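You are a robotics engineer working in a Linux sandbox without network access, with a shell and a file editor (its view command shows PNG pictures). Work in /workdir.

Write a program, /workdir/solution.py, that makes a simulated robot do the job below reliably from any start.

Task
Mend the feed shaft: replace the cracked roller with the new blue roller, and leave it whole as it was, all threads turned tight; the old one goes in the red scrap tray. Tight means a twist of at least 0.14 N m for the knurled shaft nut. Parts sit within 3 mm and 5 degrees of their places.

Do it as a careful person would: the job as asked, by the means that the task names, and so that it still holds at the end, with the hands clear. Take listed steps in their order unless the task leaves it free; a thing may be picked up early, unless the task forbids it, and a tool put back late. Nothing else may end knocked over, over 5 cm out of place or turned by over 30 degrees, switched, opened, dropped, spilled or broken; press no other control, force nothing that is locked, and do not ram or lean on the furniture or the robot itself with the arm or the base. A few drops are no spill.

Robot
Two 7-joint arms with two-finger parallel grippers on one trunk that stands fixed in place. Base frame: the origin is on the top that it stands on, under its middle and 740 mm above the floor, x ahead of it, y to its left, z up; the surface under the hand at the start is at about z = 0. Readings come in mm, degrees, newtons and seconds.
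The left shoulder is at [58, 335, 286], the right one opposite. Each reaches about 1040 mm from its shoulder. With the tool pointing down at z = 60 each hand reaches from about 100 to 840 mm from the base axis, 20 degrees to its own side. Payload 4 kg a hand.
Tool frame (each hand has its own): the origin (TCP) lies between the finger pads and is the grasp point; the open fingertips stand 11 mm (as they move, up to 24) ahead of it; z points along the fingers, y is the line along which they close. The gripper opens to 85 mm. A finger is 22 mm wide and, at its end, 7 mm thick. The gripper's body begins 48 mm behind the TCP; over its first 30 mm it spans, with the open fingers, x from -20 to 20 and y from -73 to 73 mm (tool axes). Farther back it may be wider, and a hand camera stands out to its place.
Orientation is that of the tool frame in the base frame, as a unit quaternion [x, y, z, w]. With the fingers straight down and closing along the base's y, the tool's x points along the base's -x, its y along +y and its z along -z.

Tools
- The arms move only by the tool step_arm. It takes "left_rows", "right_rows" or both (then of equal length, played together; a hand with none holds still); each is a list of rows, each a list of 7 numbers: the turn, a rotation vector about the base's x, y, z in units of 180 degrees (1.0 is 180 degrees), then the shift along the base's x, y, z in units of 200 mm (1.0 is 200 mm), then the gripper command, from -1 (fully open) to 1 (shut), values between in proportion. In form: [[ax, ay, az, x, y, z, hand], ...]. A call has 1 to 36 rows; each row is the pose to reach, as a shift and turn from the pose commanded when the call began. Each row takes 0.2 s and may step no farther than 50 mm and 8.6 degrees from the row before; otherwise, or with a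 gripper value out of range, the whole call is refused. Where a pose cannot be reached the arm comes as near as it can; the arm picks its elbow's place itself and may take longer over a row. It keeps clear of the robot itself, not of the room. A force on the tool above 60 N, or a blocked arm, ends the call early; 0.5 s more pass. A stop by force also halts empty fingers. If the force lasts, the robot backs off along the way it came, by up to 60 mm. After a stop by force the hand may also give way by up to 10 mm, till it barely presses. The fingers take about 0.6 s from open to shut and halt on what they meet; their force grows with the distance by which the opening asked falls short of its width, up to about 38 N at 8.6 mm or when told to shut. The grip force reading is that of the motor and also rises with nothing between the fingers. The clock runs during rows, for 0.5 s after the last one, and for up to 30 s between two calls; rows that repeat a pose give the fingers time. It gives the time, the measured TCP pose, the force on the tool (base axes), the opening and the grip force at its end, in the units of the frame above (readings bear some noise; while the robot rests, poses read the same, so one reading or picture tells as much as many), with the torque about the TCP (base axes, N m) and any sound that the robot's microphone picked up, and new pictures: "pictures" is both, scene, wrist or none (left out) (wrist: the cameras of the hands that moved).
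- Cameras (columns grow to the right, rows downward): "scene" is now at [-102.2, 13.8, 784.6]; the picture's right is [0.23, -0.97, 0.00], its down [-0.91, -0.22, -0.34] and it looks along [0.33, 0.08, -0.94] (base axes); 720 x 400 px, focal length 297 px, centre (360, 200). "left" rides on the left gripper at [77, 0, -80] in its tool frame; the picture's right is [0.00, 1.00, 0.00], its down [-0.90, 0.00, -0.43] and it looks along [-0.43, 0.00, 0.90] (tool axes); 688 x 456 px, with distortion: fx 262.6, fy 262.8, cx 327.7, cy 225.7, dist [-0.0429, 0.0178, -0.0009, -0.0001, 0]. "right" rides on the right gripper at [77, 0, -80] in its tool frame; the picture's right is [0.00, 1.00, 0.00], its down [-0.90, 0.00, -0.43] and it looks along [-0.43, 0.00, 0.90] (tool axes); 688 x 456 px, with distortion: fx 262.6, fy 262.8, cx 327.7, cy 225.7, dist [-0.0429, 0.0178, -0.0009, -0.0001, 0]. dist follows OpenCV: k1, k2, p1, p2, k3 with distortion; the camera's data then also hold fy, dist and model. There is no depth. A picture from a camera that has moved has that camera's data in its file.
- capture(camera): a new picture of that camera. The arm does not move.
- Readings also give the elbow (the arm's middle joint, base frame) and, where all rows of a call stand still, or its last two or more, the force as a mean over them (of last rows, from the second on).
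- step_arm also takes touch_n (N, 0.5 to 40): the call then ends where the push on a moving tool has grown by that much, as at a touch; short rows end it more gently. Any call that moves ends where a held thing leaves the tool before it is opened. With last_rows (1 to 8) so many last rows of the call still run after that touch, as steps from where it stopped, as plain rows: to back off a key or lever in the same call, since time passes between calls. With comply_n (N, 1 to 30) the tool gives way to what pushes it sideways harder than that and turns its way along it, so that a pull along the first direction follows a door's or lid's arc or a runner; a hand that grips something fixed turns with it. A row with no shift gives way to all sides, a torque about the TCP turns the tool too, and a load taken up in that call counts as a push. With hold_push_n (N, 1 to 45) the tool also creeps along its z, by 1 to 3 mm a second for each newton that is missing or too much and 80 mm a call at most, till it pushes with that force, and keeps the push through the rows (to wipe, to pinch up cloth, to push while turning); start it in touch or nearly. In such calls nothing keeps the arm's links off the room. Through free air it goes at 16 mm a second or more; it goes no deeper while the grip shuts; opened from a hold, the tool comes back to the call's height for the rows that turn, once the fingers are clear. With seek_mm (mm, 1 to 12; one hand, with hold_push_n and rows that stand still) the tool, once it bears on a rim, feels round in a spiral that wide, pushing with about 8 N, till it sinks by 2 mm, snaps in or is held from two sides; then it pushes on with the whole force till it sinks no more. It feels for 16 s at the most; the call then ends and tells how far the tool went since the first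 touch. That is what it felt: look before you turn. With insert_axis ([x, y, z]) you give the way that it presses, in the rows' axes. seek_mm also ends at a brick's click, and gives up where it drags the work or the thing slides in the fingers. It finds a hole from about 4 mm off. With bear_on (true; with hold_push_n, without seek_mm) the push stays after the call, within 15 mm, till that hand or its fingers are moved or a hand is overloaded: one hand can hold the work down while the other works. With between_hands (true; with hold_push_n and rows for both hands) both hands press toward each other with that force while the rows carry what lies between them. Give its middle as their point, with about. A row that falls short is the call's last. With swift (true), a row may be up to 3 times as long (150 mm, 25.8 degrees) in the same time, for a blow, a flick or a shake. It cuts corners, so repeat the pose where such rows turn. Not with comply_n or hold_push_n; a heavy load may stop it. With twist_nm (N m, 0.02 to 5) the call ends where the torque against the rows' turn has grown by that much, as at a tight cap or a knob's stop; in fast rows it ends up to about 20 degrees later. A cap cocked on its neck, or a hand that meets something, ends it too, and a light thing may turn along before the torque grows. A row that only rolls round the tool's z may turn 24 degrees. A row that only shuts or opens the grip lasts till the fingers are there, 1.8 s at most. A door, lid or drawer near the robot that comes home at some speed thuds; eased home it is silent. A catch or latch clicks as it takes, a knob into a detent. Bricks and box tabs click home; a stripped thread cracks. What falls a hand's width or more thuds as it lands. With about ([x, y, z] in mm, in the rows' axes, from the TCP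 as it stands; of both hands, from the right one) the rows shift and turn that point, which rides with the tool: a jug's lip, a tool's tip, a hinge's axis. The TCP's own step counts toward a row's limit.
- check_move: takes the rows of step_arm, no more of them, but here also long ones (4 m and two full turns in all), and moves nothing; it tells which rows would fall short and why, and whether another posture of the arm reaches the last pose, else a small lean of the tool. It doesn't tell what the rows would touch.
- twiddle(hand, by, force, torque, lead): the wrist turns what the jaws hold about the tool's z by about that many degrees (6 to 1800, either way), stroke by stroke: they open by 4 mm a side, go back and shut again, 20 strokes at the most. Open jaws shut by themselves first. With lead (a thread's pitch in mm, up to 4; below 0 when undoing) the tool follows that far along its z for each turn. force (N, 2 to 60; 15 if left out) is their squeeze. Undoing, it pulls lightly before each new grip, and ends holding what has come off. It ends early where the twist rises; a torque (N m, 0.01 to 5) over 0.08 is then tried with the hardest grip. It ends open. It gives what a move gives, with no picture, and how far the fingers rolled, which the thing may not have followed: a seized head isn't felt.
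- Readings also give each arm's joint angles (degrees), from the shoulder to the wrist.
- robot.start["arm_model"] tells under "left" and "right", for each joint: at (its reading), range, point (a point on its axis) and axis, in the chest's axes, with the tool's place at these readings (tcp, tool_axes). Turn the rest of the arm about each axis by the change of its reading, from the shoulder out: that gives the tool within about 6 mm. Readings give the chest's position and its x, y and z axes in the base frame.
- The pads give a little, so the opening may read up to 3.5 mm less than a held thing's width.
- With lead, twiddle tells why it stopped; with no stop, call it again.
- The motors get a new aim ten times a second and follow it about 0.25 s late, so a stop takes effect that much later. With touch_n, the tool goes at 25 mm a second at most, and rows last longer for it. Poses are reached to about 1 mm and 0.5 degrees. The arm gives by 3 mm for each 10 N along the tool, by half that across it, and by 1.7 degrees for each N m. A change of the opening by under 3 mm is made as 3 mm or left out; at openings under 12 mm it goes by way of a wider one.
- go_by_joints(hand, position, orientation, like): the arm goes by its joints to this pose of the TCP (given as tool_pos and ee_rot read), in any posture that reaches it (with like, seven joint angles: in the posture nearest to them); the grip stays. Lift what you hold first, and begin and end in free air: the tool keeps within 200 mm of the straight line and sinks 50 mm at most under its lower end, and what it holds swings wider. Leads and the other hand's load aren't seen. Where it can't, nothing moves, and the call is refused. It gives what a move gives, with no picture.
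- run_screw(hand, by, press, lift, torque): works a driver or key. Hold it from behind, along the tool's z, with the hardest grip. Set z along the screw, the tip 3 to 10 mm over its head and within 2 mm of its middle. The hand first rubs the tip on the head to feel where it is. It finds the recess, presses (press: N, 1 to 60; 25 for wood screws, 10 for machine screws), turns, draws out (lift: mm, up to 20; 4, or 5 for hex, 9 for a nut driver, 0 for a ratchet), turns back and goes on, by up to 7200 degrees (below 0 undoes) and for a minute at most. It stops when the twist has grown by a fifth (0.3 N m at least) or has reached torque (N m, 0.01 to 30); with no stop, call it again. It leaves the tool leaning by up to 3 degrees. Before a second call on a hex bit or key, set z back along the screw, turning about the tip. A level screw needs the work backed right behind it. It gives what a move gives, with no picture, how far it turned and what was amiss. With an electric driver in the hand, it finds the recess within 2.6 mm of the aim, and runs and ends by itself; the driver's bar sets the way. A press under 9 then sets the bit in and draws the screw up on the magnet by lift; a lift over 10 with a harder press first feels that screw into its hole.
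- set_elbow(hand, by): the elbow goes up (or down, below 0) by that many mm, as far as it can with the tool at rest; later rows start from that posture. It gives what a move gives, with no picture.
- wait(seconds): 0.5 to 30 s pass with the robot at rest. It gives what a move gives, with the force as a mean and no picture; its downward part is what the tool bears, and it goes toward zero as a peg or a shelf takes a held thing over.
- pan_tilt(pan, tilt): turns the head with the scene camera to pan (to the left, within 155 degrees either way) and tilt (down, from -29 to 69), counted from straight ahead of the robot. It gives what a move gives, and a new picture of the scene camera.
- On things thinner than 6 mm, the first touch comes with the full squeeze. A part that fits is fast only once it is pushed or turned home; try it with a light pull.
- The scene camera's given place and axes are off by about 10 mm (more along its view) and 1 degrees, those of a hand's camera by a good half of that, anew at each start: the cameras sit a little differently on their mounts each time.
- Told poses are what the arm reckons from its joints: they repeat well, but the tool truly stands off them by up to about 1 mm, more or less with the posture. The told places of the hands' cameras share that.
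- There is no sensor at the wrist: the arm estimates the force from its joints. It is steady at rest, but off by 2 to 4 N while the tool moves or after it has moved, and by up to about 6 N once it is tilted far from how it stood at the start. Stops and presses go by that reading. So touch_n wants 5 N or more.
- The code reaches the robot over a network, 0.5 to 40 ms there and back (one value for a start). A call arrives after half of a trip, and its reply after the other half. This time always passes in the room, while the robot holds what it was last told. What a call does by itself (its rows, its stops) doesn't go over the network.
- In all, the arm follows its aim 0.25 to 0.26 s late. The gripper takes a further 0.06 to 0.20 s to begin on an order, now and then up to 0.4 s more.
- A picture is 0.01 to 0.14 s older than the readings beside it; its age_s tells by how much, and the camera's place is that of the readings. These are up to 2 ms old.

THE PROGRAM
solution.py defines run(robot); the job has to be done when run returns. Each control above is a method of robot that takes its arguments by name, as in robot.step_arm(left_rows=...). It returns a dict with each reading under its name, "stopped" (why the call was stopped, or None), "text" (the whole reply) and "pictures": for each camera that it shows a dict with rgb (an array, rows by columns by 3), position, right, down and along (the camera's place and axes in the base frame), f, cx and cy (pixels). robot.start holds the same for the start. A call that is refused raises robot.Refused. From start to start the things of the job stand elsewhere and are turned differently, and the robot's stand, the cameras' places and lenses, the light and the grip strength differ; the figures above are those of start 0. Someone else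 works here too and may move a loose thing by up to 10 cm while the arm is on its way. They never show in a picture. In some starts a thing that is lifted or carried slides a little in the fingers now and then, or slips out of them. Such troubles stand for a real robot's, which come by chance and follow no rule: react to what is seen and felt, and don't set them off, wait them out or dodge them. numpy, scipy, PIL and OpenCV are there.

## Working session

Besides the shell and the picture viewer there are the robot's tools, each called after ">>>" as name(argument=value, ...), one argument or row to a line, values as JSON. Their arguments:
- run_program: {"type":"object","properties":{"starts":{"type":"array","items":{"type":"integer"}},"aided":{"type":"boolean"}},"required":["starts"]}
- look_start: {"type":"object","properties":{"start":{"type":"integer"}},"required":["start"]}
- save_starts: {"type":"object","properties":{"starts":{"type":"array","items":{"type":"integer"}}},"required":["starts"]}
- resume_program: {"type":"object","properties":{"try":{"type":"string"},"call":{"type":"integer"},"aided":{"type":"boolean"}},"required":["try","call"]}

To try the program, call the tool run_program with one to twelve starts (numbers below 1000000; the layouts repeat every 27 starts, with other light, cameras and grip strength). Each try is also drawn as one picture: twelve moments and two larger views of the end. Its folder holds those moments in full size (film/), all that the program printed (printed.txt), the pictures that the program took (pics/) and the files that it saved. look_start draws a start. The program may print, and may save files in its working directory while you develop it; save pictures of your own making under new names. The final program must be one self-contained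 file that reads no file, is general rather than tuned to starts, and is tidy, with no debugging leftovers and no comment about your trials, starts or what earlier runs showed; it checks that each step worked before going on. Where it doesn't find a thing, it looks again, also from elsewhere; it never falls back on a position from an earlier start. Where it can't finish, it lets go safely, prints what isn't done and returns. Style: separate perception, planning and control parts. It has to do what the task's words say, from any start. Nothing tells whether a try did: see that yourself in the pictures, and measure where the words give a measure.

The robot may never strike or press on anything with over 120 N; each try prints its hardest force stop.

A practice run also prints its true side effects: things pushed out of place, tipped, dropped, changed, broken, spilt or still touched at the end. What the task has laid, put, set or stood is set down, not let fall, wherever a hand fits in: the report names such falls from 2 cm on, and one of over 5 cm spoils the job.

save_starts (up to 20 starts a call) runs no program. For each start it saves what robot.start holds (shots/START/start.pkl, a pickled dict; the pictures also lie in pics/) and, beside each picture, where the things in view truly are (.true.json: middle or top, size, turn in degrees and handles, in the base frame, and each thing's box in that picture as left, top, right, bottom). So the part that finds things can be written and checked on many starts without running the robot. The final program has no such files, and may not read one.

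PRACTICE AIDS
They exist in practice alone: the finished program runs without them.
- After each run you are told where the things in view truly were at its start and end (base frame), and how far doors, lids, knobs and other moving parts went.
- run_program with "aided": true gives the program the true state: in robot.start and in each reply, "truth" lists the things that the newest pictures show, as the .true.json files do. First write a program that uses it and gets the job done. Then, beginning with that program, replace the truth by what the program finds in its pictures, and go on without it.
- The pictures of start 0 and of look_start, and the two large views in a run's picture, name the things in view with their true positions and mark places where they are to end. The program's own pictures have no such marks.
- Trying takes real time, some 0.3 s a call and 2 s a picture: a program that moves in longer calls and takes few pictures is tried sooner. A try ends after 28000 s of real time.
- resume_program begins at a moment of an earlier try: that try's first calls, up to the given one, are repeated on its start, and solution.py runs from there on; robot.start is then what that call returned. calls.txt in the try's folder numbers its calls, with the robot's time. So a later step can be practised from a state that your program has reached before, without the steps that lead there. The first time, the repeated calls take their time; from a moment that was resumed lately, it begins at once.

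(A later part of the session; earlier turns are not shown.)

```bash
cd /workdir && cat src/c_planning.py src/d_control.py
```

```text
# ======================================================================================
# Planning: which hand, from which side, by which way
# ======================================================================================

AZIMUTHS = np.arange(-180.0, 180.0, 10.0)
TRAVEL = SHAFT_TOP + 46             # the grip point's height on its way from place to place
HOVER = 48.0                        # how far over a part the hand stops to look
LEAST_ROOM, AMPLE_ROOM = 2.0, 25.0  # in mm to things, in degrees to joint limits
RELAY_COST, SWITCH_COST = 7.0, 8.0  # of setting a part down on the way, and of changing hands


@dataclass
class Approach:
    """A hand's way down to where a part rests or is to rest. At the nut, its wrist can roll by `stroke` either way."""
    hand: str
    hold: Hold
    rest: Rest
    poses: np.ndarray
    cost: float
    stroke: float = 0.0

    @property
    def azimuth(self):
        return self.poses[-1, 3]


def cost_of(room):
    return np.where(room < LEAST_ROOM, np.inf, 100 / (np.clip(room, 0, AMPLE_ROOM) + 2))


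def other(hand):
    return HANDS[1 - HANDS.index(hand)]


def between(start, end, count):
    """Poses on the straight way from each start to each end, the start left out."""
    share = np.arange(1, count + 1)[:, None] / count
    return start[..., None, :] + share * (end - start)[..., None, :]


def tilts_at_shaft(part):
    """Low on the shaft the hand has to lean, for the shaft to pass beside its palm."""
    return (0,) if part is NUT else (30,) if part.seat < ROLLER.seat else (0, 20)


class Planner:
    """Chooses among poses by the room that they leave. It moves nothing."""

    def __init__(self, world):
        self.world = world
        self.barred = []        # (hand, pose) that turned out not to work
        self.taken = []         # spots of the table that turned out not to be bare

    def balls(self, hand, poses, opening):
        """The centres and radii of balls that cover the hand and arm at each pose."""
        linkage = self.world.linkages[hand]
        _, elbow, wrist, _ = linkage.solve(poses)
        tcp, axes = tool_frames(poses)
        shape = np.vstack(hand_balls(opening))
        links = [elbow + share * (wrist - elbow) for share in (0, 1 / 3, 2 / 3)] + [0.7 * elbow + 0.3 * linkage.shoulder]
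        centres = tcp[..., None, :] + shape[:, :3] @ np.swapaxes(axes, -1, -2)
        return np.concatenate([centres, np.stack(links, -2)], -2), np.r_[shape[:, 3], [55] * len(links)]

    def room(self, hand, poses, opening, skip=()):
        """The least room round the arm, over the table or to a joint limit, at each pose."""
        centres, radii = self.balls(hand, poses, opening)
        body = len(hand_balls(opening)[0])
        return np.minimum.reduce([(self.world.distance(centres, (hand, *skip)) - radii).min(-1),
                                  (centres[..., :body, 2] - radii[:body]).min(-1),
                                  self.world.linkages[hand].solve(poses)[3]])

    def approaches(self, hand, hold, rest):
        """All workable ways down to a rest with this hold."""
        part, skip = hold.part, self._touchable(hand, hold.part, rest)
        if rest.lying is None:
            ends = np.array([hold.pose(rest.xy, rest.floor, azimuth) for azimuth in AZIMUTHS])
        else:
            ends = np.array([hold.pose_lying(rest, rest.lying + turn) for turn in (0, 180)])
        found = []
        for slant in {0.0, 0.0 if rest.on_shaft else np.clip(np.tan(np.radians(ends[0, 4])), -0.6, 0.6)}:
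            rise = np.minimum([TRAVEL, 150, 110, 80, HOVER, 12, 0], TRAVEL - ends[0, 2])
            poses = np.repeat(ends[:, None], len(rise), 1)
            poses[..., :3] += rise[:, None] * UP + slant * np.maximum(rise - 12, 0)[:, None] * heading(poses[..., 3])
            room, stroke = self.room(hand, poses, part.opening, skip).min(-1), np.zeros(len(ends))
            costs = cost_of(room) + abs(slant) + abs(hold.tilt) / part.height
            if part is NUT and rest.on_shaft:
                costs, stroke = self._strokes(room)
            found += [Approach(hand, hold, rest, way, cost, roll) for way, cost, roll
                      in zip(self.world.linkages[hand].unwound(poses), costs, stroke)
                      if np.isfinite(cost) and not self._is_barred(hand, way[0])]
        return found

    def room_along(self, way):
        part = way.hold.part
        return self.room(way.hand, way.poses, part.opening, self._touchable(way.hand, part, way.rest)).min()

    @staticmethod
    def _touchable(hand, part, rest):
        """What the hand may come close to at this rest. The other arm will make way."""
        return (other(hand), part) + ("shaft",) * rest.on_shaft + ("plate",) * bool(rest.floor >= PLATE[2])

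    @staticmethod
    def _strokes(room):
        """For each azimuth, the cost and the reach of the best stroke about it."""
        reaches = np.array([2, 3, 4, 5, 6, 7])
        costs = np.array([2 * cost_of(np.min([np.roll(room, k) for k in range(-n, n + 1)], 0)) + 60 / n
                          - np.min([np.roll(room, k) for k in range(-n, n + 1)], 0) / 100 for n in reaches])
        return costs.min(0) - 12, reaches[costs.argmin(0)] * (AZIMUTHS[1] - AZIMUTHS[0])

    def _is_barred(self, hand, pose):
        return any(hand == side and np.abs(wrap(pose[3:] - bad[3:])).max() < 12
                   and np.linalg.norm(pose[:3] - bad[:3]) < 25 for side, bad in self.barred)

    def holds(self, part, rest):
        """The holds with which a part can be taken from its rest."""
        if rest.lying is not None:
            return [Hold.righting(part, tilt) for tilt in (35, -60)]
        return [Hold.usual(part, tilt) for tilt in (tilts_at_shaft(part) if rest.on_shaft else (0, 20, 30, -25, -45))]

    def placings(self, hand, hold, goal):
        """The ways to put a part, held so, in the tray or on the shaft."""
        if goal == "tray":
            return self.approaches(hand, hold, Rest(self.world.tray[:2], TRAY_FLOOR))
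        if goal == "shaft" and hold.sure and hold.tilt in tilts_at_shaft(hold.part):
            return self.approaches(hand, hold, self.world.on_shaft(hold.part.seat))
        return []

    def pickup(self, part, goal, hand_in_use, azimuths):
        """The best way to take a part that is to go to the goal; None if there is none."""
        rest, best, least = self.world.rests[part], None, np.inf
        for hand in HANDS:
            for hold in self.holds(part, rest):
                picks = self.approaches(hand, hold, rest)
                puts = self.placings(hand, hold, goal) if picks else []
                for pick in picks:
                    onward = min((put.cost + abs(put.azimuth - pick.azimuth) / 90 for put in puts), default=np.inf)
                    cost = (pick.cost + abs(pick.azimuth - azimuths[hand]) / 200 + SWITCH_COST * (hand != hand_in_use)
                            + min(onward, RELAY_COST + 3 * cost_of(AMPLE_ROOM)))
                    if cost < least:
                        best, least = pick, cost
        return best

    def putdown(self, hand, hold, goal, pose):
        """The best way to put a held part at its goal or, failing that, on a spot from which it can get there."""
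        puts = self.placings(hand, hold, goal)
        if puts:
            return min(puts, key=lambda put: put.cost + abs(put.azimuth - pose[3]) / 90)
        part, best, least = hold.part, None, np.inf
        final = [put for side in HANDS for tilt in tilts_at_shaft(part)
                 for put in self.placings(side, Hold.usual(part, tilt), "tray" if part is CRACKED else "shaft")]
        final = min(final, key=lambda put: put.cost + SWITCH_COST * (put.hand != hand), default=None)
        for spot, spot_cost in self.parking_spots(part, pose):
            rest = Rest(spot)
            onward = 0 if final is None else min((pick.cost + abs(pick.azimuth - final.azimuth) / 90 for pick
                                                  in self.approaches(final.hand, final.hold, rest)), default=100)
            for put in self.approaches(hand, hold, rest):
                cost = spot_cost + onward + put.cost + abs(put.azimuth - pose[3]) / 90
                if cost < least:
                    best, least = put, cost
        return best

    def parking_spots(self, part, pose):
        """A spread of open spots of the table, each with a cost for being hemmed in or far off."""
        world = self.world
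        spots = world.table_points(15, 70)
        openness = np.min([world.distance(spots + z * UP, (part, *HANDS)) for z in (10, 100, 200)], 0)
        for xy in self.taken + [rest.xy for known, rest in world.rests.items() if known is SPARE]:
            openness = np.minimum(openness, np.linalg.norm(spots[:, :2] - xy, axis=-1) - 45)
        costs = (0.4 * np.maximum(60 - openness, 0) + 0.05 * np.maximum(150 - world.inside_table(spots), 0)
                 + (np.linalg.norm(spots[:, :2] - world.shaft[:2], axis=-1)
                    + np.linalg.norm(spots[:, :2] - pose[:2], axis=-1)) / 70)
        chosen = []
        for i in np.argsort(costs):
            if openness[i] > 25 and all(np.linalg.norm(spots[i, :2] - spot) > 50 for spot, _ in chosen):
                chosen.append((spots[i, :2], costs[i]))
                if len(chosen) == 14:
                    break
        return chosen

    def first_hand(self):
        """The hand that can do the most of the job."""
        world = self.world
        sites = [(NUT, world.rests[NUT]), (CRACKED, world.rests[CRACKED]), (CRACKED, Rest(world.tray[:2], TRAY_FLOOR))]
        sites += [(part, Rest(xy)) for part, xy in world.last_seen.items()]

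        def cost(hand):
            return sum(min([25] + [way.cost for hold in self.holds(part, rest) for way in self.approaches(hand, hold, rest)])
                       for part, rest in sites)

        return min(HANDS, key=cost)

    def route(self, hand, start, end, opening):
        """The poses to go through, in free air, from one pose to another; None if no way is found."""
        def room(paths):
            return in_batches(lambda poses: self.room(hand, poses, opening), paths.reshape(-1, 5)).reshape(paths.shape[:-1]).min(-1)

        wanted = min(room(np.array([start, end])) - 2, 14)
        if room(between(start, end, 24)) >= wanted:
            return [end]
        middle, offsets = (start + end) / 2, np.arange(-210, 211, 70)
        places = grid(middle[0] + offsets, middle[1] + offsets, [TRAVEL + 10, 330, 430])
        vias = np.array([(*place, azimuth, tilt) for place in np.vstack([places, start[:3] + 90 * UP, end[:3] + 90 * UP])
                         for azimuth in (start[3], middle[3], end[3]) for tilt in {0, middle[4]}])
        vias = vias[self.room(hand, vias, opening) >= wanted]
        if len(vias) == 0:
            return None
        rooms = np.minimum(room(between(start, vias, 12)), room(between(vias, end, 12)))
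        lengths = np.linalg.norm(vias - start, axis=-1) + np.linalg.norm(vias - end, axis=-1)
        best = (np.minimum(rooms, 14) - lengths / 200).argmax()
        return [vias[best], end] if rooms[best] >= min(wanted, LEAST_ROOM) else None

    def retreats(self, hand, pose, busy_poses):
        """Poses, the best first, that take an idle arm out of the other's way; none if it is clear of it."""
        busy, busy_radii = self.balls(other(hand), busy_poses, 45)
        linkage = self.world.linkages[hand]
        swing, radius, z = grid(np.arange(-165, 166, 15), (230, 300, 380, 460), (330, 430)).T
        places = linkage.shoulder * [1, 1, 0] + radius[:, None] * heading(swing) + z[:, None] * UP
        roll = np.clip(pose[3] - linkage.solve(pose)[0][0], -110, 110)
        poses = np.c_[places, swing + roll, 0 * z]
        poses = np.vstack([pose, poses[self.room(hand, poses, 85, (other(hand),)) > 15]])
        gaps = []
        for candidate in poses:
            centres, radii = self.balls(hand, candidate, 85)
            gaps.append((np.linalg.norm(busy[..., None, :] - centres, axis=-1) - busy_radii[:, None] - radii).min())
        merit = (np.minimum(gaps, 200) - np.linalg.norm(poses - pose, axis=-1) / 15
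                 + np.minimum(self.world.inside_table(poses[:, :3]), 0) / 5)
        return [] if gaps[0] > 90 else [poses[i] for i in np.argsort(-merit)[:8] if gaps[i] > gaps[0] + 20]

    def viewpoints(self, hand, camera_at, target, azimuth, count):
        """Poses, as unlike as can be, from which the hand's camera has a point in good view."""
        dx, dy, dz, turn, tilt = grid((-45, 0, 45), (-45, 0, 45), (45, 80, 130), np.arange(-75, 76, 25), (0, 25)).T
        poses = self.world.linkages[hand].unwound(np.c_[target + np.c_[dx, dy, dz], azimuth + turn, tilt])
        poses = poses[(self.room(hand, poses, 85, (other(hand),)) > 18) & (np.abs(poses[:, 3] - azimuth) < 90)]
        good, looks = [], []
        for pose in poses:
            camera = camera_at(pose)
            u, v = camera.project(target) / camera.lens["size"]
            if 0.25 < u < 0.75 and 0.15 < v < 0.52:
                good.append(pose)
                looks.append(np.r_[(target - camera.position) @ camera.axes, 70 * heading(pose[3]), 2 * pose[4]])
        chosen = [int(np.linalg.norm(np.array(good) - np.r_[target + 45 * UP, azimuth, 0], axis=-1).argmin())] if good else []
        while 0 < len(chosen) < min(count, len(good)):
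            gaps = np.linalg.norm(np.array(looks)[:, None] - np.array(looks)[chosen], axis=-1).min(-1)
            chosen.append(int(gaps.argmax()))
        return sorted((good[i] for i in chosen), key=lambda pose: pose[3])

    def lookout(self, hand, camera_at, pose, points, weights):
        """The pose from which the hand's camera sees the most of these points of the table, and their weight."""
        places = self.world.table_points(70, 40)
        places = places[np.argsort(np.linalg.norm(places - points[weights.argmax()], axis=-1))[:40]]
        poses = np.array([(*place[:2], TRAVEL + 30, azimuth, 0) for place in places for azimuth in AZIMUTHS[::4]])
        poses = self.world.linkages[hand].unwound(poses[self.room(hand, poses, 85, (other(hand),)) > 15])
        shown = []
        for candidate in poses:
            camera = camera_at(candidate)
            shown.append(camera.frames(points, 25) & (camera.project(points)[:, 1] < 0.6 * camera.lens["size"][1])
                         & (np.linalg.norm(points - camera.position, axis=-1) < SIGHT))
        best, most, merit = None, 0.0, 0.0
        for i in np.argsort([-weights[mask].sum() for mask in shown])[:24]:
            seen = weights[shown[i]][self.world.in_sight(camera_at(poses[i]).position, points[shown[i]], HANDS)].sum()
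            if seen / (1 + np.linalg.norm(poses[i] - pose) / 1000) > merit:
                best, most, merit = poses[i], seen, seen / (1 + np.linalg.norm(poses[i] - pose) / 1000)
        return best, most


# ======================================================================================
# Control: one arm's moves, grip and camera
# ======================================================================================

ROW_TURN, ROW_ROLL = 7.2, 21.0      # degrees in one row: any turn, and a pure roll of the wrist
CALL_ROWS = 30


class Setback(Exception):
    """A step did not work out, but can be tried again."""


class Unfinished(Exception):
    """The job cannot be finished."""


class Arm:
    """Moves a hand through poses, keeping track of the pose that the robot was last told."""

    def __init__(self, robot, hand, world):
        self.robot, self.hand, self.world = robot, hand, world
        self.opening = 85.0     # as told; 0 is shut
        self.hold = None
        self.mount = None       # the error of its camera's mount, once measured
        self._note(robot.start)
        self._adopt_reading()
        camera = Camera.of(robot.start["pictures"][hand])
        self._camera = Camera(camera.lens, (camera.position - self.tcp) @ self.axes, self.axes.T @ camera.axes)

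    @property
    def pose(self):
        """The pose as told."""
        return self.world.linkages[self.hand].unwound(pose_of(self.tcp, self.axes), self._reading("joint angles")[6])

    @property
    def measured(self):
        """The pose as read."""
        pose = pose_of(self.read_tcp, self.read_axes)
        pose[3] = self.pose[3] + wrap(pose[3] - self.pose[3])
        return pose

    @property
    def twist(self):
        """The torque on the hand about the vertical, in N m."""
        return self._reading("moment")[2]

    def grips(self, part):
        return -5 < self.width - part.diameter < 2.5

    def move(self, poses, step=40.0, touch=None):
        """Go straight through the poses, `step` a row. Tells whether a touch of that force ended it."""
        path = [self.pose]
        for pose in np.reshape(poses, (-1, 5)):
            change = pose - path[-1]
            count = max(np.linalg.norm(change[:3]) / step, np.linalg.norm(change[3:]) / ROW_TURN, 1)
            path += list(between(path[-1], pose, int(np.ceil(count))))
        path = np.array(path[1:] + path[-1:] * (step > 10))
        for first in range(0, len(path), CALL_ROWS):
            start = self.tcp
            if self._play(*tool_frames(path[first:first + CALL_ROWS]), **({"touch_n": touch} if touch else {})):
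                if touch is None:
                    raise Setback(f"the {self.hand} arm was stopped on its way")
                if np.linalg.norm((path[-1] - path[0])[:2]) < 0.1 and np.linalg.norm((self.tcp - start)[:2]) < 4:
                    self.tcp, self.axes = np.r_[tool_frames(path[-1])[0][:2], self.tcp[2]], tool_frames(path[-1])[1]
                return True
        if np.linalg.norm(self.read_tcp - self.tcp) > 12:
            self._adopt_reading()
            raise Setback(f"the {self.hand} arm fell short")
        return False

    def shift(self, by, step, touch=None):
        return self.move(self.pose + np.r_[by, 0, 0], step, touch)

    def settle(self, pose):
        """Go to a pose in free air, and make up for what the readings say is missing."""
        self.move(pose, step=15)
        for _ in range(2):
            if np.linalg.norm((self.measured - pose)[:2]) > 0.8:
                self._adopt_reading()
                self.move(pose, step=5)

    def resync(self):
        """In free air: take the readings as the pose told, if the two have drifted apart."""
        error = np.abs(self.measured - self.pose)
        if error[:3].max() > 1.6 or error[3:].max() > 1.2 or abs(self.read_axes[2, 1] - self.axes[2, 1]) > 0.02:
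            self._adopt_reading()

    def jaws(self, opening):
        self.opening = opening
        self._play(self.tcp[None], self.axes[None])

    def roll(self, by, rise, opening):
        """Set the jaws, then roll the wrist, rising a little."""
        share = np.linspace(0, 1, int(np.ceil(abs(by) / ROW_ROLL)) + 1)[int(opening == self.opening):, None]
        self.opening, up = opening, -self.axes[:, 2]
        axes = Rotation.from_rotvec(share * by * up, degrees=True).as_matrix() @ self.axes
        if self._play(self.tcp + share * rise * up, axes):
            raise Setback(f"the {self.hand} wrist was stopped")

    def seek(self, width):
        """Feel round, pressing down. Tells whether the held part sank; if not, the hand has to be lifted clear."""
        height = self.read_tcp[2]
        stopped = self._play(np.tile(self.tcp, (3, 1)), np.tile(self.axes, (3, 1, 1)),
                             hold_push_n=8, seek_mm=width, insert_axis=[0, 0, -1])
        self._adopt_reading()
        return stopped or self.read_tcp[2] < height - 20

    def wobble(self):
        """Rock the held part about its underside while pressing lightly, to work it over an edge."""
        phase = np.radians(45 * np.arange(17))
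        turns = np.stack([1.5 * np.cos(phase), 1.5 * np.sin(phase), 6 * np.sin(phase / 2)], -1)
        turns = Rotation.from_rotvec(np.vstack([turns, np.zeros(3)]), degrees=True).as_matrix()
        pivot = self.hold.base(self.pose)
        self._play(pivot + turns @ (self.tcp - pivot) - 2.5 * UP, turns @ self.axes)

    def can_follow(self, poses):
        """Whether the robot reckons that the hand can go through these poses."""
        path = [self.pose]
        for pose in poses:
            path += list(between(path[-1], pose, int(np.linalg.norm((pose - path[-1])[3:]) / 45) + 1))
        reply = self.robot.check_move(**{f"{self.hand}_rows": self._rows(*tool_frames(path[1:]))})
        return "would fall short" not in reply["text"]

    def camera_at(self, pose):
        tcp, axes = tool_frames(pose)
        return Camera(self._camera.lens, tcp + axes @ self._camera.position, axes @ self._camera.axes)

    def look(self):
        picture = self.robot.capture(camera=self.hand)["pictures"][self.hand]
        camera = Camera.of(picture) if self.mount is None else Camera.of(picture).remounted(self.mount)
        fingers = hand_balls(self.width)[1]
        fingers[:, :3] = self.read_tcp + fingers[:, :3] @ self.read_axes.T
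        return View(picture, camera, self.world.open_table(camera, self.hand), fingers)

    def _reading(self, name):
        return np.array(self._reply[f"{self.hand}_{name}"], float)

    def _note(self, reply):
        self._reply = reply
        self.read_tcp = self._reading("tool_pos")
        self.read_axes = Rotation.from_quat(self._reading("ee_rot")).as_matrix()
        self.width = float(self._reading("grip_width"))
        self.world.arms[self.hand] = (self._reading("elbow"), self.read_tcp, self.read_axes)

    def _adopt_reading(self):
        self.tcp, self.axes = self.read_tcp, self.read_axes

    def _rows(self, tcps, axes):
        turns = Rotation.from_matrix(axes @ self.axes.T).as_rotvec(degrees=True)
        for i in range(1, len(turns)):
            if np.linalg.norm(turns[i] - turns[i - 1]) > 180:
                turns[i] -= 360 * unit(turns[i])
        return np.c_[turns / 180, (tcps - self.tcp) / 200, np.full(len(tcps), 1 - 2 * self.opening / 85)].tolist()

    def _play(self, tcps, axes, **options):
        """One call of step_arm. Tells whether it was stopped early."""
        self._note(self.robot.step_arm(**{f"{self.hand}_rows": self._rows(tcps, axes)}, **options))
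        self.tcp, self.axes = tcps[-1], axes[-1]
        stopped = self._reply["stopped"]
        if stopped:
            self._adopt_reading()
        if self.hold and (not self.grips(self.hold.part) or "left the tool" in (stopped or "")):
            part, self.hold = self.hold.part, None
            self.world.last_seen[part] = self.measured[:2]
            raise Setback(f"the {part.name} has slipped from the fingers")
        return bool(stopped)
```

```bash
cd /workdir && cat src/e_job.py
```

```text
# ======================================================================================
# The job
# ======================================================================================

STEPS = ([(part, "table") for part in (NUT, PULLEY, BUSH, ROLLER, SPACER)] + [(CRACKED, "tray")]
         + [(part, "shaft") for part in (SPARE, SPACER, ROLLER, BUSH, PULLEY, NUT)])
ATTEMPTS = 10
LIGHT_GRIP = NUT.diameter - 4.5     # the opening at which the fingers turn the nut, but slip once it is seated
AIMED_TWIST, LEAST_TWIST = 0.3, 0.22    # in N m: enough over the 0.14 asked for to allow for the reading's error


class Job:
    """Takes the parts to their goals one by one, checking each step and trying again after a setback."""

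    def __init__(self, robot):
        self.robot = robot
        self.world = World({hand: Linkage(robot.start, hand) for hand in HANDS})
        self.planner = Planner(self.world)
        self.arms = {hand: Arm(robot, hand, self.world) for hand in HANDS}
        self.arm = None         # the one at work
        self.way = None         # the approach that it is on, if it is not at the height for travel
        self.gripped_at = None  # where its camera saw the held part when it took it
        self.nut_tight = False
        self.steps = list(STEPS)

    def run(self):
        self.survey()
        while self.steps:
            self.deliver(*self.steps[0])
            self.steps.pop(0)
            if not self.steps and not self.is_at(CRACKED, "tray"):
                self.steps.append((CRACKED, "tray"))
        self.withdraw()

    def deliver(self, part, goal):
        for _ in range(ATTEMPTS):
            try:
                if self.arm.hold is None:
                    self.ascend()
                    if self.arm.mount is None:
                        self.measure_shaft()
                    for needed in dict.fromkeys([SPARE, part]):
                        if needed not in self.world.rests:
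                            self.search(needed)
                    if self.is_at(part, goal):
                        return
                    self.fetch(part, goal)
                self.ascend()
                self.put(goal)
                if self.is_at(part, goal):
                    return
            except Setback as setback:
                print(f"Trying again: {setback}.")
        raise Unfinished(f"the {part.name} could not be brought to the {goal}")

    def is_at(self, part, goal):
        rest = self.world.rests.get(part)
        if rest is None or rest.on_shaft != (goal == "shaft"):
            return False
        if goal == "shaft":
            return abs(rest.floor - part.seat) < 2 and (part is not NUT or self.nut_tight)
        return goal == "table" or rest.floor == TRAY_FLOOR

    # ---- finding things ----

    def survey(self):
        """Find the fixed things with the head's camera, and choose the hand to begin with."""
        views, ahead = [], grid(np.arange(100, 300, 10), np.arange(-250, 250, 10), 0)
        for turn in (-25, 25, 0, -70, 70):
            pan = float(np.clip(self.robot.start["head pan, tilt"][0] + turn, -150, 150))
            picture = self.robot.pan_tilt(pan=pan, tilt=69)["pictures"]["scene"]
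            views.insert(0, View(picture, Camera.of(picture), ahead))
            if len(views) >= 3 and survey(views, self.world):
                break
        else:
            raise Unfinished("the shaft, the tray and the leaflet were not all found")
        spare = glimpse_spare(views[0], self.world)
        if spare is not None:
            self.world.last_seen[SPARE] = spare
        self.arm = self.arms[self.planner.first_hand()]

    def measure_shaft(self):
        """Correct the survey from close by, and with that the mount of the hand's camera."""
        arm, world = self.arm, self.world
        ways = self.planner.approaches(arm.hand, Hold.usual(NUT, 0), world.rests[NUT])
        azimuth = min(ways, key=lambda way: way.cost).azimuth if ways else arm.pose[3]
        high = np.r_[world.shaft[:2], LEAFLET[2]]
        for pose in self.planner.viewpoints(arm.hand, arm.camera_at, high, azimuth, 3):
            self.travel(pose, 85)
            xy = find_shaft_top(arm.look(), world.shaft[:2])
            if xy is not None:
                break
        else:
            raise Unfinished("the hand's camera does not find the shaft")
        world.shift(xy - world.shaft[:2])
        views, xy = self.calibrate(NUT, azimuth)
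        world.shift(xy - world.shaft[:2])
        refine_survey(views, world)

    def calibrate(self, part, azimuth):
        """Measure the mount of the hand's camera on a part. Gives the views and the part's xy."""
        arm, rest = self.arm, self.world.rests[part]
        poses = self.planner.viewpoints(arm.hand, arm.camera_at, rest.centre(part) + part.height / 2 * UP, azimuth, 5)
        if poses and abs(poses[-1][3] - arm.pose[3]) < abs(poses[0][3] - arm.pose[3]):
            poses.reverse()
        views = []
        for pose in poses:
            self.travel(pose, 85)
            views.append(arm.look())
        result = fit_mount(views, part, rest)
        if result is None:
            raise Setback(f"the {arm.hand} camera could not be measured on the {part.name}")
        arm.mount, xy = result
        return views, xy

    def notice_changes(self, view):
        """Bring the places of the tray and the loose parts up to date, as far as the view has them."""
        world = self.world
        if tray_has_moved(view, world):
            place, fit = find_tray(view, world)
            if fit > GOOD_FIT:
                world.tray = place
        for part, rest in list(world.rests.items()):
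            if not rest.on_shaft and has_gone(view, world, part):
                self.relocate(view, part)

    def relocate(self, view, part):
        """Look for a part that is not where it was; if this view does not show it, it counts as lost."""
        self.world.last_seen[part] = self.world.rests.pop(part).xy
        rest = find_part(view, self.world, part, self.world.last_seen[part])
        if rest:
            self.world.rests[part] = rest

    def search(self, part):
        """Look over the shaft and the table, beginning where the part was last seen, till it is found."""
        world = self.world
        near = world.last_seen.get(part, world.shaft[:2])
        if part in world.last_seen and self.look_on_shaft(part):
            return
        points = world.table_points(25, 10)
        points = points[world.distance(points + 15 * UP, (*HANDS, "tray", "plate")) > 10] + 10 * UP
        weights = 1 / (1 + (np.linalg.norm(points[:, :2] - near, axis=-1) / 120) ** 3)
        for looks in range(16):
            arms = [arm for arm in self.arms.values() if arm is self.arm or arm.mount is not None or looks >= 4]
            offers = [(*self.planner.lookout(arm.hand, arm.camera_at, arm.pose, points, weights), arm) for arm in arms]
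            pose, _, self.arm = max(offers, key=lambda offer: offer[1] * (3 if offer[2] is self.arm else 1))
            if pose is None:
                break
            self.travel(pose, 85)
            view = self.arm.look()
            self.notice_changes(view)
            rest = find_part(view, world, part)
            if rest:
                world.rests[part] = rest
                return
            weights[in_view(view, world, points)] *= 0.02
        raise Unfinished(f"the {part.name} was not found")

    def look_on_shaft(self, part):
        """See whether a part that was lost at the shaft has slid down it."""
        arm, world = self.arm, self.world
        if np.linalg.norm(world.last_seen[part] - world.shaft[:2]) > 25 or not world.is_next_on_shaft(part):
            return False
        ways = self.planner.approaches(arm.hand, Hold.usual(NUT, 0), world.on_shaft(NUT.seat))
        if not ways:
            return False
        self.travel(min(ways, key=lambda way: way.cost + abs(way.azimuth - arm.pose[3]) / 10).poses[0], 85)
        height = find_on_shaft(arm.look(), world, part)
        if height is not None:
            world.rests[part] = world.on_shaft(height)
        return height is not None

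    # ---- getting about ----

    def travel(self, pose, opening=None):
        """Take the working hand to a pose in free air, with the other arm out of its way."""
        arm = self.arm
        arm.resync()
        self.make_way(between(arm.pose, pose, 5))
        if opening is not None:
            arm.opening = opening
        route = self.planner.route(arm.hand, arm.pose, pose, max(arm.opening, arm.width))
        if route is None or not arm.can_follow(route):
            self.planner.barred.append((arm.hand, pose))
            raise Setback(f"there is no free way for the {arm.hand} arm")
        for leg in route:
            arm.move(leg)

    def make_way(self, poses):
        """Move the idle arm aside, if the working one would come near it at these poses."""
        idle = self.arms[other(self.arm.hand)]
        idle.resync()
        for pose in self.planner.retreats(idle.hand, idle.pose, poses):
            route = self.planner.route(idle.hand, idle.pose, pose, idle.width)
            if route and idle.can_follow(route):
                for leg in route:
                    idle.move(leg)
                return

    def begin(self, way, opening=None):
        """Go to the top of an approach, and make sure that the hand can get down it."""
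        top = way.poses[0]
        sweep = [way.poses[-1] + [0, 0, 0, side * way.stroke, 0] for side in (-1, 1) if way.stroke]
        self.make_way(np.vstack([between(self.arm.pose, top, 5), way.poses, *sweep]))
        self.travel(top, opening)
        if not self.arm.can_follow([*way.poses[1:], *sweep]):
            self.planner.barred.append((way.hand, top))
            raise Setback(f"the {way.hand} arm cannot get down to the {way.hold.part.name}'s place from this side")
        self.way = way

    def ascend(self):
        """Go back up the approach that the hand is on."""
        arm, way = self.arm, self.way
        if way is None:
            return
        if arm.hold is None and arm.opening < way.hold.part.opening:
            arm.jaws(way.hold.part.opening)
        if way.rest.on_shaft:
            clear = SHAFT_TOP + 5 + way.hold.below - arm.pose[2]
            if arm.hold and clear > 0 and arm.shift(clear * UP, 5, touch=25):
                raise Setback(f"the {way.hold.part.name} sticks on the shaft")
            arm.shift(max(TRAVEL - arm.pose[2], 0) * UP, 20)
        else:
            arm.move([pose for pose in way.poses[::-1] if pose[2] > arm.pose[2] + 1], step=30)
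        self.way = None

    # ---- taking a part ----

    def fetch(self, part, goal):
        way = self.planner.pickup(part, goal, self.arm.hand, {hand: arm.pose[3] for hand, arm in self.arms.items()})
        if way is None:
            raise Unfinished(f"no hand can get at the {part.name}")
        self.arm = self.arms[way.hand]
        if self.arm.mount is None:
            xy = self.calibrate(part, way.azimuth)[1]
            if not way.rest.on_shaft:
                way.poses[:, :2] += xy - way.rest.xy
                way.rest.xy = xy
        self.begin(way, part.opening)
        if way.rest.on_shaft:
            self.take_from_shaft(way)
        else:
            self.take_from_table(way)

    def take_from_table(self, way):
        arm, part = self.arm, way.hold.part
        arm.move(way.poses[1:-2])
        self.aim(way, -3)
        if arm.move(way.poses[-2:], step=5, touch=12):
            self.relocate(arm.look(), part)
            raise Setback(f"the fingers met something over the {part.name}")
        self.aim(way, -1)
        self.grasp(way)

    def aim(self, way, stage):
        """Look at the part from this stage of the approach, and move the approach and the hand onto it."""
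        arm, part = self.arm, way.hold.part
        view = arm.look()
        rest, fit = refit(view, part, way.rest, 14 if stage < -1 else 6)
        if fit < POOR_FIT:
            self.relocate(view, part)
            raise Setback(f"the {part.name} is not where it was")
        self.world.rests[part] = rest
        self.notice_changes(view)
        way.poses[:, :2] += rest.xy - way.rest.xy
        if rest.lying is not None:
            way.poses[:, 3] += wrap(rest.lying - way.rest.lying)
        way.rest = rest
        if self.planner.room_along(way) < 0:
            raise Setback(f"there is no room for the hand at the {part.name}")
        if np.abs(arm.measured - way.poses[stage])[[0, 1, 3]].max() > 1:
            arm.settle(way.poses[stage])

    def grasp(self, way):
        """Shut the jaws on the part, and see how it sits in them."""
        arm, part = self.arm, way.hold.part
        if arm.opening:
            arm.jaws(0)
        rest = self.world.rests.pop(part)
        if not arm.grips(part):
            self.world.last_seen[part] = rest.xy
            raise Setback(f"the jaws shut at {arm.width:.0f} mm, which is not the {part.name}")
        arm.hold = way.hold
        self.gripped_at = None
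        if not rest.on_shaft and rest.lying is None:
            view, pose = arm.look(), arm.measured
            seen = refit(view, part, rest, 4)[0]
            arm.hold = replace(way.hold, out=(seen.xy - pose[:2]) @ heading(pose[3])[:2], below=pose[2] - rest.floor)
            self.gripped_at = fit_held(view, arm.hold, pose)

    def take_from_shaft(self, way):
        arm, part = self.arm, way.hold.part
        arm.move(way.poses[-1] + [0, 0, min(15, TRAVEL - way.poses[-1, 2]), 0, 0], step=15)
        if arm.move(way.poses[-1], step=5, touch=15):
            raise Setback(f"the fingers met something over the {part.name}")
        if part is NUT:
            self.unscrew(way)
        self.grasp(way)

    def unscrew(self, way):
        """Undo the nut stroke by stroke, till a light pull lifts it."""
        arm, rest = self.arm, self.world.rests[NUT]
        self.nut_tight = False
        for _ in range(int((THREAD_TURNS + 3) * 180 / way.stroke)):
            self.wind_back(way, -way.stroke)
            self.turn_nut(2 * way.stroke, 0)
            if rest.floor > THREAD_START - 0.8 * PITCH and not arm.shift(10 * UP, 2, touch=8):
                return
        raise Setback("the nut does not come off")

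    def wind_back(self, way, to):
        """Let go of the nut and roll the wrist to the start of a stroke, this far from the approach's azimuth."""
        arm, rest = self.arm, self.world.rests[NUT]
        start = Hold.usual(NUT, 0).pose(rest.xy, rest.floor, way.azimuth + to)
        arm.roll(start[3] - arm.pose[3], 0, NUT.opening)
        arm.resync()
        if np.abs(arm.pose - start).max() > 0.3:
            arm.move(start, step=5)

    def turn_nut(self, by, opening):
        """Grip the nut and turn it, following its thread."""
        rest = self.world.rests[NUT]
        height = np.clip(rest.floor + PITCH * by / 360, NUT.seat, THREAD_START)
        self.arm.roll(by, height - rest.floor, opening)
        rest.floor = height
        if not self.arm.grips(NUT):
            self.world.last_seen[NUT] = self.world.rests.pop(NUT).xy
            raise Setback("the nut is not between the fingers")

    # ---- putting it down ----

    def put(self, goal):
        arm = self.arm
        way = self.planner.putdown(arm.hand, arm.hold, goal, arm.pose)
        if way is None:
            raise Unfinished(f"there is no place to put the {arm.hold.part.name}")
        self.begin(way)
        view = arm.look()
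        self.notice_changes(view)
        if not way.rest.on_shaft:
            self.set_down(way, view)
        elif self.gripped_at is not None and abs(fit_held(view, arm.hold, arm.measured) - self.gripped_at) > 1.3:
            raise self.doubt_hold("has slid in the fingers")
        elif way.hold.part is NUT:
            self.screw_on(way)
        else:
            self.slide_on(way)

    def doubt_hold(self, trouble):
        """The setback after which the held part is stood on the table and taken anew."""
        self.arm.hold = replace(self.arm.hold, sure=False)
        return Setback(f"the {self.arm.hold.part.name} {trouble}")

    def underside(self):
        """The height of the held part's underside."""
        return self.arm.hold.base(self.arm.measured)[2]

    def lower(self, height, touch):
        """Lower the held part till it bears on something, but not below this height. Tells whether it bears."""
        for _ in range(6):
            before = self.underside()
            if not self.arm.shift((height + self.arm.hold.below - self.arm.pose[2]) * UP, 2.8, touch):
                return False
            if self.underside() > before - 1:
                break
        return True

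    def release(self, rest):
        part, self.arm.hold = self.arm.hold.part, None
        self.world.rests[part] = rest
        self.arm.jaws(part.opening)

    def set_down(self, way, view):
        """Stand the held part on the table or in the tray."""
        arm, part, floor = self.arm, way.hold.part, way.rest.floor
        self.check_spot(way, view)
        arm.move(way.poses[1:-2])
        if floor == TRAY_FLOOR:
            view = arm.look()
            self.notice_changes(view)
            self.check_spot(way, view)
        arm.move(way.poses[-2], step=10, touch=10)
        if not self.lower(floor - 14, touch=5) or self.underside() > floor + 9:
            self.planner.taken.append(way.rest.xy)
            raise Setback(f"the {part.name} did not come to stand at the right height")
        self.release(Rest(arm.hold.base(arm.measured)[:2], floor))
        arm.move(way.poses[-2:-4:-1], step=20)
        view = arm.look()
        self.notice_changes(view)
        if part in self.world.rests:
            rest, fit = refit(view, part, self.world.rests[part], 8)
            if fit < POOR_FIT:
                self.relocate(view, part)
                raise Setback(f"the {part.name} does not stand where it was put")
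            self.world.rests[part] = rest

    def check_spot(self, way, view):
        """Make sure that the tray is still there, or that the spot of the table is bare."""
        if way.rest.floor == TRAY_FLOOR:
            if np.linalg.norm(self.world.tray[:2] - way.rest.xy) > 8:
                raise Setback("the tray has been moved")
        elif not is_bare(view, np.r_[way.rest.xy, 0] + np.vstack([circle(r, 0) for r in (8, 20, 32)])):
            self.planner.taken.append(way.rest.xy)
            raise Setback("the spot for the part is not bare")

    def meet_shaft(self, way, depth):
        """Bring the held part's bore over the shaft's end, and down below this height, feeling for the way."""
        arm = self.arm
        for width in (4, 4, 5):
            arm.settle(arm.hold.pose(way.rest.xy, SHAFT_TOP + 7, way.azimuth))
            self.lower(SHAFT_SHOULDER - 7, touch=6)
            if (self.underside() < depth or arm.seek(width)) and self.underside() < depth:
                break
            arm.shift((SHAFT_TOP + 7 - self.underside()) * UP, 5)
        else:
            raise self.doubt_hold("does not go onto the shaft")
        if np.linalg.norm(arm.hold.base(arm.measured)[:2] - way.rest.xy) > 4.5:
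            raise self.doubt_hold("has missed the shaft")

    def slide_on(self, way):
        """Put the held part on the shaft and take it down to its seat."""
        part = way.hold.part
        self.meet_shaft(way, SHAFT_TOP - 7)
        for _ in range(5):
            if not self.lower(part.seat - 12, touch=8):
                raise self.doubt_hold("finds no seat on the shaft")
            if self.underside() < part.seat + 6:
                self.release(self.world.on_shaft(part.seat))
                return
            self.arm.wobble()
        raise self.doubt_hold("does not go down to its seat")

    def screw_on(self, way):
        """Set the nut on its thread, run it down with a light grip, and tighten it."""
        arm, world = self.arm, self.world
        self.meet_shaft(way, THREAD_START + 2.5)
        arm.shift(-UP, 5)
        arm.hold, world.rests[NUT] = None, world.on_shaft(THREAD_START)
        self.turn_nut(-way.stroke, 0)
        for turns in (THREAD_TURNS, 0.7, 0.7, 0.7):
            for _ in range(int(np.ceil(turns * 180 / way.stroke))):
                self.wind_back(way, way.stroke)
                self.turn_nut(-2 * way.stroke, LIGHT_GRIP)
            if self.tighten(way) > LEAST_TWIST and self.tighten(way) > LEAST_TWIST:
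                break
        else:
            raise Setback("the nut does not get tight")
        if find_on_shaft(arm.look(), world, NUT) == THREAD_START:
            world.rests[NUT].floor = THREAD_START
            raise Setback("the nut has jammed above its seat")
        self.nut_tight = True

    def tighten(self, way):
        """Turn the nut in small steps, with the hardest grip, till it resists. Gives the twist felt on letting go."""
        arm = self.arm
        self.wind_back(way, way.stroke)
        slack = arm.twist
        for _ in range(16):
            self.turn_nut(-2.5, 0)
            if arm.twist - slack > AIMED_TWIST:
                break
        held = arm.twist
        arm.jaws(NUT.opening)
        return held - arm.twist

    # ---- ending ----

    def withdraw(self):
        self.ascend()
        self.arm.shift(50 * UP, 30)

    def give_up(self, reason):
        """Put down what is held, clear the hands, and tell what is left to do."""
        try:
            if self.arm and self.arm.hold:
                self.ascend()
                self.put("table")
            if self.arm:
                self.ascend()
        except (Setback, Unfinished, self.robot.Refused) as trouble:
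            print(f"The hand could not be cleared: {trouble}.")
        print(f"Not finished: {reason}.")
        print("Left to do: " + ", ".join(f"{part.name} to the {goal}" for part, goal in self.steps) + ".")


def run(robot):
    job = Job(robot)
    try:
        job.run()
    except (Setback, Unfinished, robot.Refused) as reason:
        job.give_up(reason)
    else:
        print("Done: the new roller is on the shaft, the nut is tight, and the cracked roller is in the tray.")
```

>>> run_program(
  starts=[109,110,111,112,114,115,116,117,118,119,120,127],
  aided=true,
)

```text
start 109: the program ran to its end; ended at 600 s after 397 calls; force stops 0; side effects: none; picture: runs/012_start109/film.png
truly, at the start (base frame, mm): drive gear middle [170.0, 186.0, 41.0], turned -95.0 degrees; short spacer middle [170.0, 186.0, 54.0], turned -95.0 degrees; blue roller middle [261.0, 76.0, 12.0], turned -146.0 degrees; long spacer middle [170.0, 186.0, 103.0], turned -95.0 degrees; blue roller middle [170.0, 186.0, 132.0], turned -95.0 degrees; belt pulley middle [170.0, 186.0, 164.0], turned -95.0 degrees; knurled shaft nut middle [170.0, 186.0, 177.0], turned -95.0 degrees; cracked roller middle [170.0, 186.0, 74.0], turned -95.0 degrees; feed scrap top [186.0, -106.0, 4.0], turned -95.0 degrees; leaflet middle [445.0, 72.0, 133.0], turned -81.0 degrees; red scrap tray middle [186.0, -106.0, 15.0], turned -95.0 degrees
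truly, at the end (base frame, mm): drive gear middle [170.0, 186.0, 41.0], turned -95.0 degrees; short spacer middle [170.0, 186.0, 54.0], turned -95.0 degrees; blue roller middle [264.0, 88.0, 12.0], turned 166.0 degrees; long spacer middle [180.0, 306.0, 17.0], turned -114.0 degrees; blue roller middle [272.0, 178.0, 12.0], turned -95.0 degrees; brass bush middle [263.0, 238.0, 7.0], turned -85.0 degrees; belt pulley middle [143.0, 65.0, 6.0], turned -149.0 degrees; knurled shaft nut middle [72.0, 136.0, 6.0], turned -15.0 degrees; cracked roller middle [198.0, -111.0, 16.0], turned -105.0 degrees; feed scrap top [186.0, -106.0, 4.0], turned -95.0 degrees; leaflet middle [445.0, 72.0, 133.0], turned -81.0 degrees; red scrap tray middle [186.0, -106.0, 15.0], turned -95.0 degrees
relocate brass bush None
   fit_held -4.933333333333334
[280 392s] grasp w 29.6 out -0.4 below 16.1 (16.3) ref -4.933333333333334
[284 397s] begin right new roller [169.3 185.8  78.1 180.   30. ] stroke 0.0 q [ 70.  41. -47.  79.  56.  88.  56.]
[285 397s] relocate long spacer Rest(xy=array([185.2, 304.2]), floor=np.float64(0.0), lying=None, on_shaft=False)
   fit_held -5.066666666666666
[289 410s] seek 4 True -> [166.  186.5 180.7]
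[295 423s] seek 4 True -> [163.4 186.1 168.3]
Trying again: the new roller has missed the shaft.
[300 428s] begin right new roller [248.3  88.8  16.1 180.   30. ] stroke 0.0 q [ 54.  29. -48. 100.  53.  75.  59.]
   release at [248.6  89.1   1.1] F [ 0.1 -2.   0. ]
[312 440s] begin right new roller [241.4  89.9  16.3 180.   30. ] stroke 0.0 q [ 55.  29. -47.  99.  53.  76.  59.]
   fit_held -3.3333333333333335
[319 447s] grasp w 29.2 out 4.0 below 16.6 (16.3) ref -3.3333333333333335
[323 451s] begin right new roller [173.7 185.8  78.6 180.   30. ] stroke 0.0 q [ 71.  40. -44.  79.  55.  87.  58.]
   fit_held -4.0
[328 473s] seek 4 False -> [167.2 180.2 180.9]
[334 495s] seek 4 False -> [172.3 177.3 179.8]
[340 518s] seek 5 False -> [180.6 178.3 172.6]
Trying again: the new roller does not go onto the shaft.
[345 522s] begin right new roller [252.7  88.8  16.6 180.   30. ] stroke 0.0 q [ 56.  27. -42. 100.  51.  72.  62.]
   release at [248.5  88.3   2.8] F [ 0.9 -1.9  2. ]
[357 535s] begin right new roller [245.5  89.5  16.3 180.   30. ] stroke 0.0 q [ 58.  27. -42. 100.  51.  73.  61.]
   fit_held -2.4000000000000004
[363 540s] grasp w 28.9 out 4.5 below 16.5 (16.3) ref -2.4000000000000004
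[367 545s] begin right new roller [174.1 185.8  78.5 180.   30. ] stroke 0.0 q [ 73.  39. -39.  80.  52.  84.  59.]
   fit_held -2.1333333333333333
[372 556s] seek 4 True -> [172.4 182.5 168.2]
[372 556s] meet_shaft 168.2
   wobble [172.4 182.9 168.2]
   wobble [174.3 182.7 166.8]
   wobble [174.8 182.6 166.3]
   wobble [175.  182.4 165.7]
   wobble [175.4 182.5 165.1]
Trying again: the new roller does not go down to its seat.
[388 588s] begin right new roller [253.1  88.8  16.5 180.   30. ] stroke 0.0 q [ 59.  26. -38.  99.  49.  71.  64.]
   release at [248.3  88.5   0.3] F [-0.2 -0.9  1.2]
Not finished: the new roller could not be brought to the shaft.
Left to do: new roller to the shaft, long spacer to the shaft, upper roller to the shaft, brass bush to the shaft, belt pulley to the shaft, shaft nut to the shaft.
end 397 599.8 real 1336

start 110: the program ran to its end; ended at 363 s after 253 calls; force stops 0; side effects: vr feed long on the floor; picture: runs/012_start110/film.png
truly, at the start (base frame, mm): drive gear middle [181.0, 114.0, 41.0], turned -95.0 degrees; blue roller middle [81.0, 73.0, 12.0], turned 90.0 degrees; long spacer middle [181.0, 114.0, 103.0], turned -95.0 degrees; blue roller middle [181.0, 114.0, 132.0], turned -95.0 degrees; belt pulley middle [181.0, 114.0, 164.0], turned -95.0 degrees; knurled shaft nut middle [181.0, 114.0, 177.0], turned -95.0 degrees; cracked roller middle [181.0, 114.0, 74.0], turned -95.0 degrees; feed scrap top [183.0, -53.0, 4.0], turned 117.0 degrees; leaflet middle [489.0, 90.0, 133.0], turned -103.0 degrees
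truly, at the end (base frame, mm): drive gear middle [181.0, 114.0, 41.0], turned -95.0 degrees; blue roller middle [181.0, 114.0, 74.0], turned 91.0 degrees; long spacer middle [-194.0, 24.0, -733.0], turned -3.0 degrees; blue roller middle [322.0, 104.0, 12.0], turned -95.0 degrees; brass bush middle [200.0, 237.0, 7.0], turned -68.0 degrees; belt pulley middle [271.0, 34.0, 6.0], turned -85.0 degrees; knurled shaft nut middle [284.0, 168.0, 6.0], turned -12.0 degrees; cracked roller middle [184.0, -54.0, 16.0], turned -75.0 degrees; feed scrap top [183.0, -53.0, 4.0], turned 117.0 degrees
24.  228.6  19.5 240.   30. ] stroke 0.0 q [ 51.  37. -66.  99.  68.  60.  99.]
   release at [124.4 228.8   0.1] F [0.6 0.5 0.8]
[159 235s] deliver DONE long spacer Rest(xy=array([124.2, 228.7]), floor=0.0, lying=None, on_shaft=False)
[164 246s] begin right cracked roller [181.1 113.9  78.3  10.   30. ] stroke 0.0 q [ 47.  39. -22.  72. -11.  87. -55.]
[167 251s] grasp w 28.7 out 0.0 below 16.3 (16.3) ref None
[172 260s] begin right cracked roller [183.3 -54.4  20.3  30.   30. ] stroke 0.0 q [ 34.  27. -28.  95.  -3.  86. -31.]
   release at [183.9 -54.4   3.8] F [0.8 1.8 2.8]
[181 269s] deliver DONE cracked roller Rest(xy=array([183.8, -54.3]), floor=4.0, lying=None, on_shaft=False)
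[185 273s] begin right new roller [81.2 73.8 16.3 60.  30. ] stroke 0.0 q [ 63.  42. -32.  71.   5.  98. -33.]
[187 274s] relocate new roller Rest(xy=array([113.3, 124.5]), floor=np.float64(0.0), lying=None, on_shaft=False)
Trying again: the new roller is not where it was.
[192 282s] begin right new roller [113.3 124.5  16.3 150.   30. ] stroke 0.0 q [ 77.  43. -43.  74.  44. 100.  29.]
   fit_held 0.0
[199 289s] grasp w 29.9 out -0.1 below 16.5 (16.3) ref 0.0
[205 298s] begin right new roller [181.  113.9  78.5 150.   30. ] stroke 0.0 q [ 69.  41. -43.  78.  46.  96.  35.]
   fit_held -0.6666666666666667
[209 303s] meet_shaft 169.1
   wobble [181.1 113.6 166.3]
   release at [181.1 113.7  62. ] F [ 0.6 -1.9  1.1]
[215 320s] deliver DONE new roller Rest(xy=array([181.1, 113.9]), floor=62, lying=None, on_shaft=True)
[220 328s] begin right long spacer [124.2 228.7  19.5   0.   30. ] stroke 0.0 q [ 58.  47. -23.  58. -12.  86. -74.]
   fit_held 0.0
[226 334s] grasp w 15.9 out -0.5 below 19.4 (19.5) ref 0.0
   heard 229 thud
Trying again: the long spacer has slipped from the fingers.
   heard 231 thud
   find_on_shaft None
[244 352s] search long spacer Rest(xy=array([ 504.1, -369. ]), floor=np.float64(0.0), lying=np.float64(83.0), on_shaft=False)
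[247 356s] begin right long spacer [ 504.5 -365.5   15.    83.    30. ] stroke 0.0 q [34. 30. 29. 89. 16. 72. 70.]
[249 358s] relocate long spacer None
Trying again: the long spacer is not where it was.
[253 363s] search long spacer Rest(xy=array([ 262.7, -428.8]), floor=np.float64(0.0), lying=np.float64(132.0), on_shaft=False)
Not finished: no hand can get at the long spacer.
Left to do: long spacer to the shaft, upper roller to the shaft, brass bush to the shaft, belt pulley to the shaft, shaft nut to the shaft.
end 253 362.7 real 820

start 111: the program ran to its end; ended at 602 s after 384 calls; force stops 0; side effects: none; picture: runs/012_start111/film.png
truly, at the start (base frame, mm): drive gear middle [142.0, 143.0, 41.0], turned -84.0 degrees; blue roller middle [208.0, 34.0, 12.0], turned -153.0 degrees; blue roller middle [142.0, 143.0, 132.0], turned -84.0 degrees; belt pulley middle [142.0, 143.0, 164.0], turned -84.0 degrees; knurled shaft nut middle [142.0, 143.0, 177.0], turned -84.0 degrees; cracked roller middle [142.0, 143.0, 74.0], turned -84.0 degrees; feed scrap top [213.0, -141.0, 4.0], turned -84.0 degrees; leaflet middle [444.0, 275.0, 133.0], turned -74.0 degrees
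truly, at the end (base frame, mm): drive gear middle [142.0, 144.0, 41.0], turned -86.0 degrees; blue roller middle [142.0, 143.0, 74.0], turned -153.0 degrees; blue roller middle [142.0, 143.0, 132.0], turned -86.0 degrees; belt pulley middle [142.0, 143.0, 164.0], turned -98.0 degrees; knurled shaft nut middle [142.0, 143.0, 177.0], turned 3.0 degrees; cracked roller middle [212.0, -137.0, 16.0], turned -87.0 degrees; feed scrap top [213.0, -141.0, 4.0], turned -84.0 degrees; leaflet middle [444.0, 275.0, 133.0], turned -74.0 degrees; red scrap tray middle [213.0, -141.0, 15.0], turned -84.0 degrees
 12.3 (12.8) ref 0.0
[245 362s] begin right upper roller [141.9 144.2 132.3 -10.    0. ] stroke 0.0 q [ 77.  26.  -5.  84.   2.  70. -92.]
   fit_held 0.0
[250 384s] seek 4 True -> [142.2 143.2 168.9]
[250 384s] meet_shaft 168.9
   wobble [142.4 143.2 166.6]
   release at [142.6 143.4 119.9] F [ 0.8 -0.4  2.2]
[255 396s] deliver DONE upper roller Rest(xy=array([142.2, 144.1]), floor=120, lying=None, on_shaft=True)
[259 400s] begin right brass bush [238.9 145.9  10.6 -10.    0. ] stroke 0.0 q [ 67.  30.  -4.  78.   2.  72. -80.]
   fit_held 0.0
[265 405s] grasp w 16.8 out -0.1 below 10.9 (10.6) ref 0.0
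[269 410s] begin right brass bush [142.3 144.1 154.9 -10.    0. ] stroke 0.0 q [ 77.  26.  -4.  84.   2.  70. -92.]
   fit_held -0.13333333333333333
[273 414s] meet_shaft 168.8
   wobble [142.8 143.8 166.6]
   release at [142.7 143.5 143.8] F [-0.8  0.1  2. ]
[278 425s] deliver DONE brass bush Rest(xy=array([142.2, 144.1]), floor=144, lying=None, on_shaft=True)
[282 429s] begin right belt pulley [ 43.5 137.2   9.9  60.    0. ] stroke 0.0 q [ 78.  26. -22.  86.  10.  69. -41.]
[284 431s] relocate belt pulley Rest(xy=array([ 47.9, 214.1]), floor=np.float64(0.0), lying=None, on_shaft=False)
Trying again: the belt pulley is not where it was.
[290 441s] begin right belt pulley [ 47.9 214.1  13.2 250.   20. ] stroke 0.0 q [ 58.  37. -63.  93.  53.  62. 115.]
   fit_held 0.0
[297 448s] grasp w 33.7 out -1.1 below 13.3 (13.2) ref 0.0
[301 453s] begin right belt pulley [141.7 143.2 171.3 240.   20. ] stroke 0.0 q [ 40.  28. -66. 104.  48.  56. 115.]
   fit_held -0.5333333333333333
[305 458s] meet_shaft 168.7
   wobble [142.3 143.9 166.7]
   release at [142.3 144.1 157.2] F [-0.5  1.5  1.4]
[310 467s] deliver DONE belt pulley Rest(xy=array([142.2, 144.1]), floor=158, lying=None, on_shaft=True)
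[314 472s] begin right shaft nut [230.  220.4  10.5 150.    0. ] stroke 0.0 q [ 55.  45. -40.  60.  27.  84.  61.]
   fit_held 0.0
[320 478s] grasp w 28.1 out -1.0 below 10.5 (10.5) ref 0.0
[324 482s] begin right shaft nut [141.4 144.6 181.5 150.    0. ] stroke 70.0 q [ 54.  33. -43.  83.  23.  74.  51.]
   fit_held -1.0666666666666667
[328 486s] meet_shaft 178.2
[378 596s] tighten 0.41 az -27.5
[381 599s] tighten 0.32 az -2.5
   find_on_shaft 171
[382 599s] deliver DONE shaft nut Rest(xy=array([142.2, 144.1]), floor=np.float64(171.0), lying=None, on_shaft=True)
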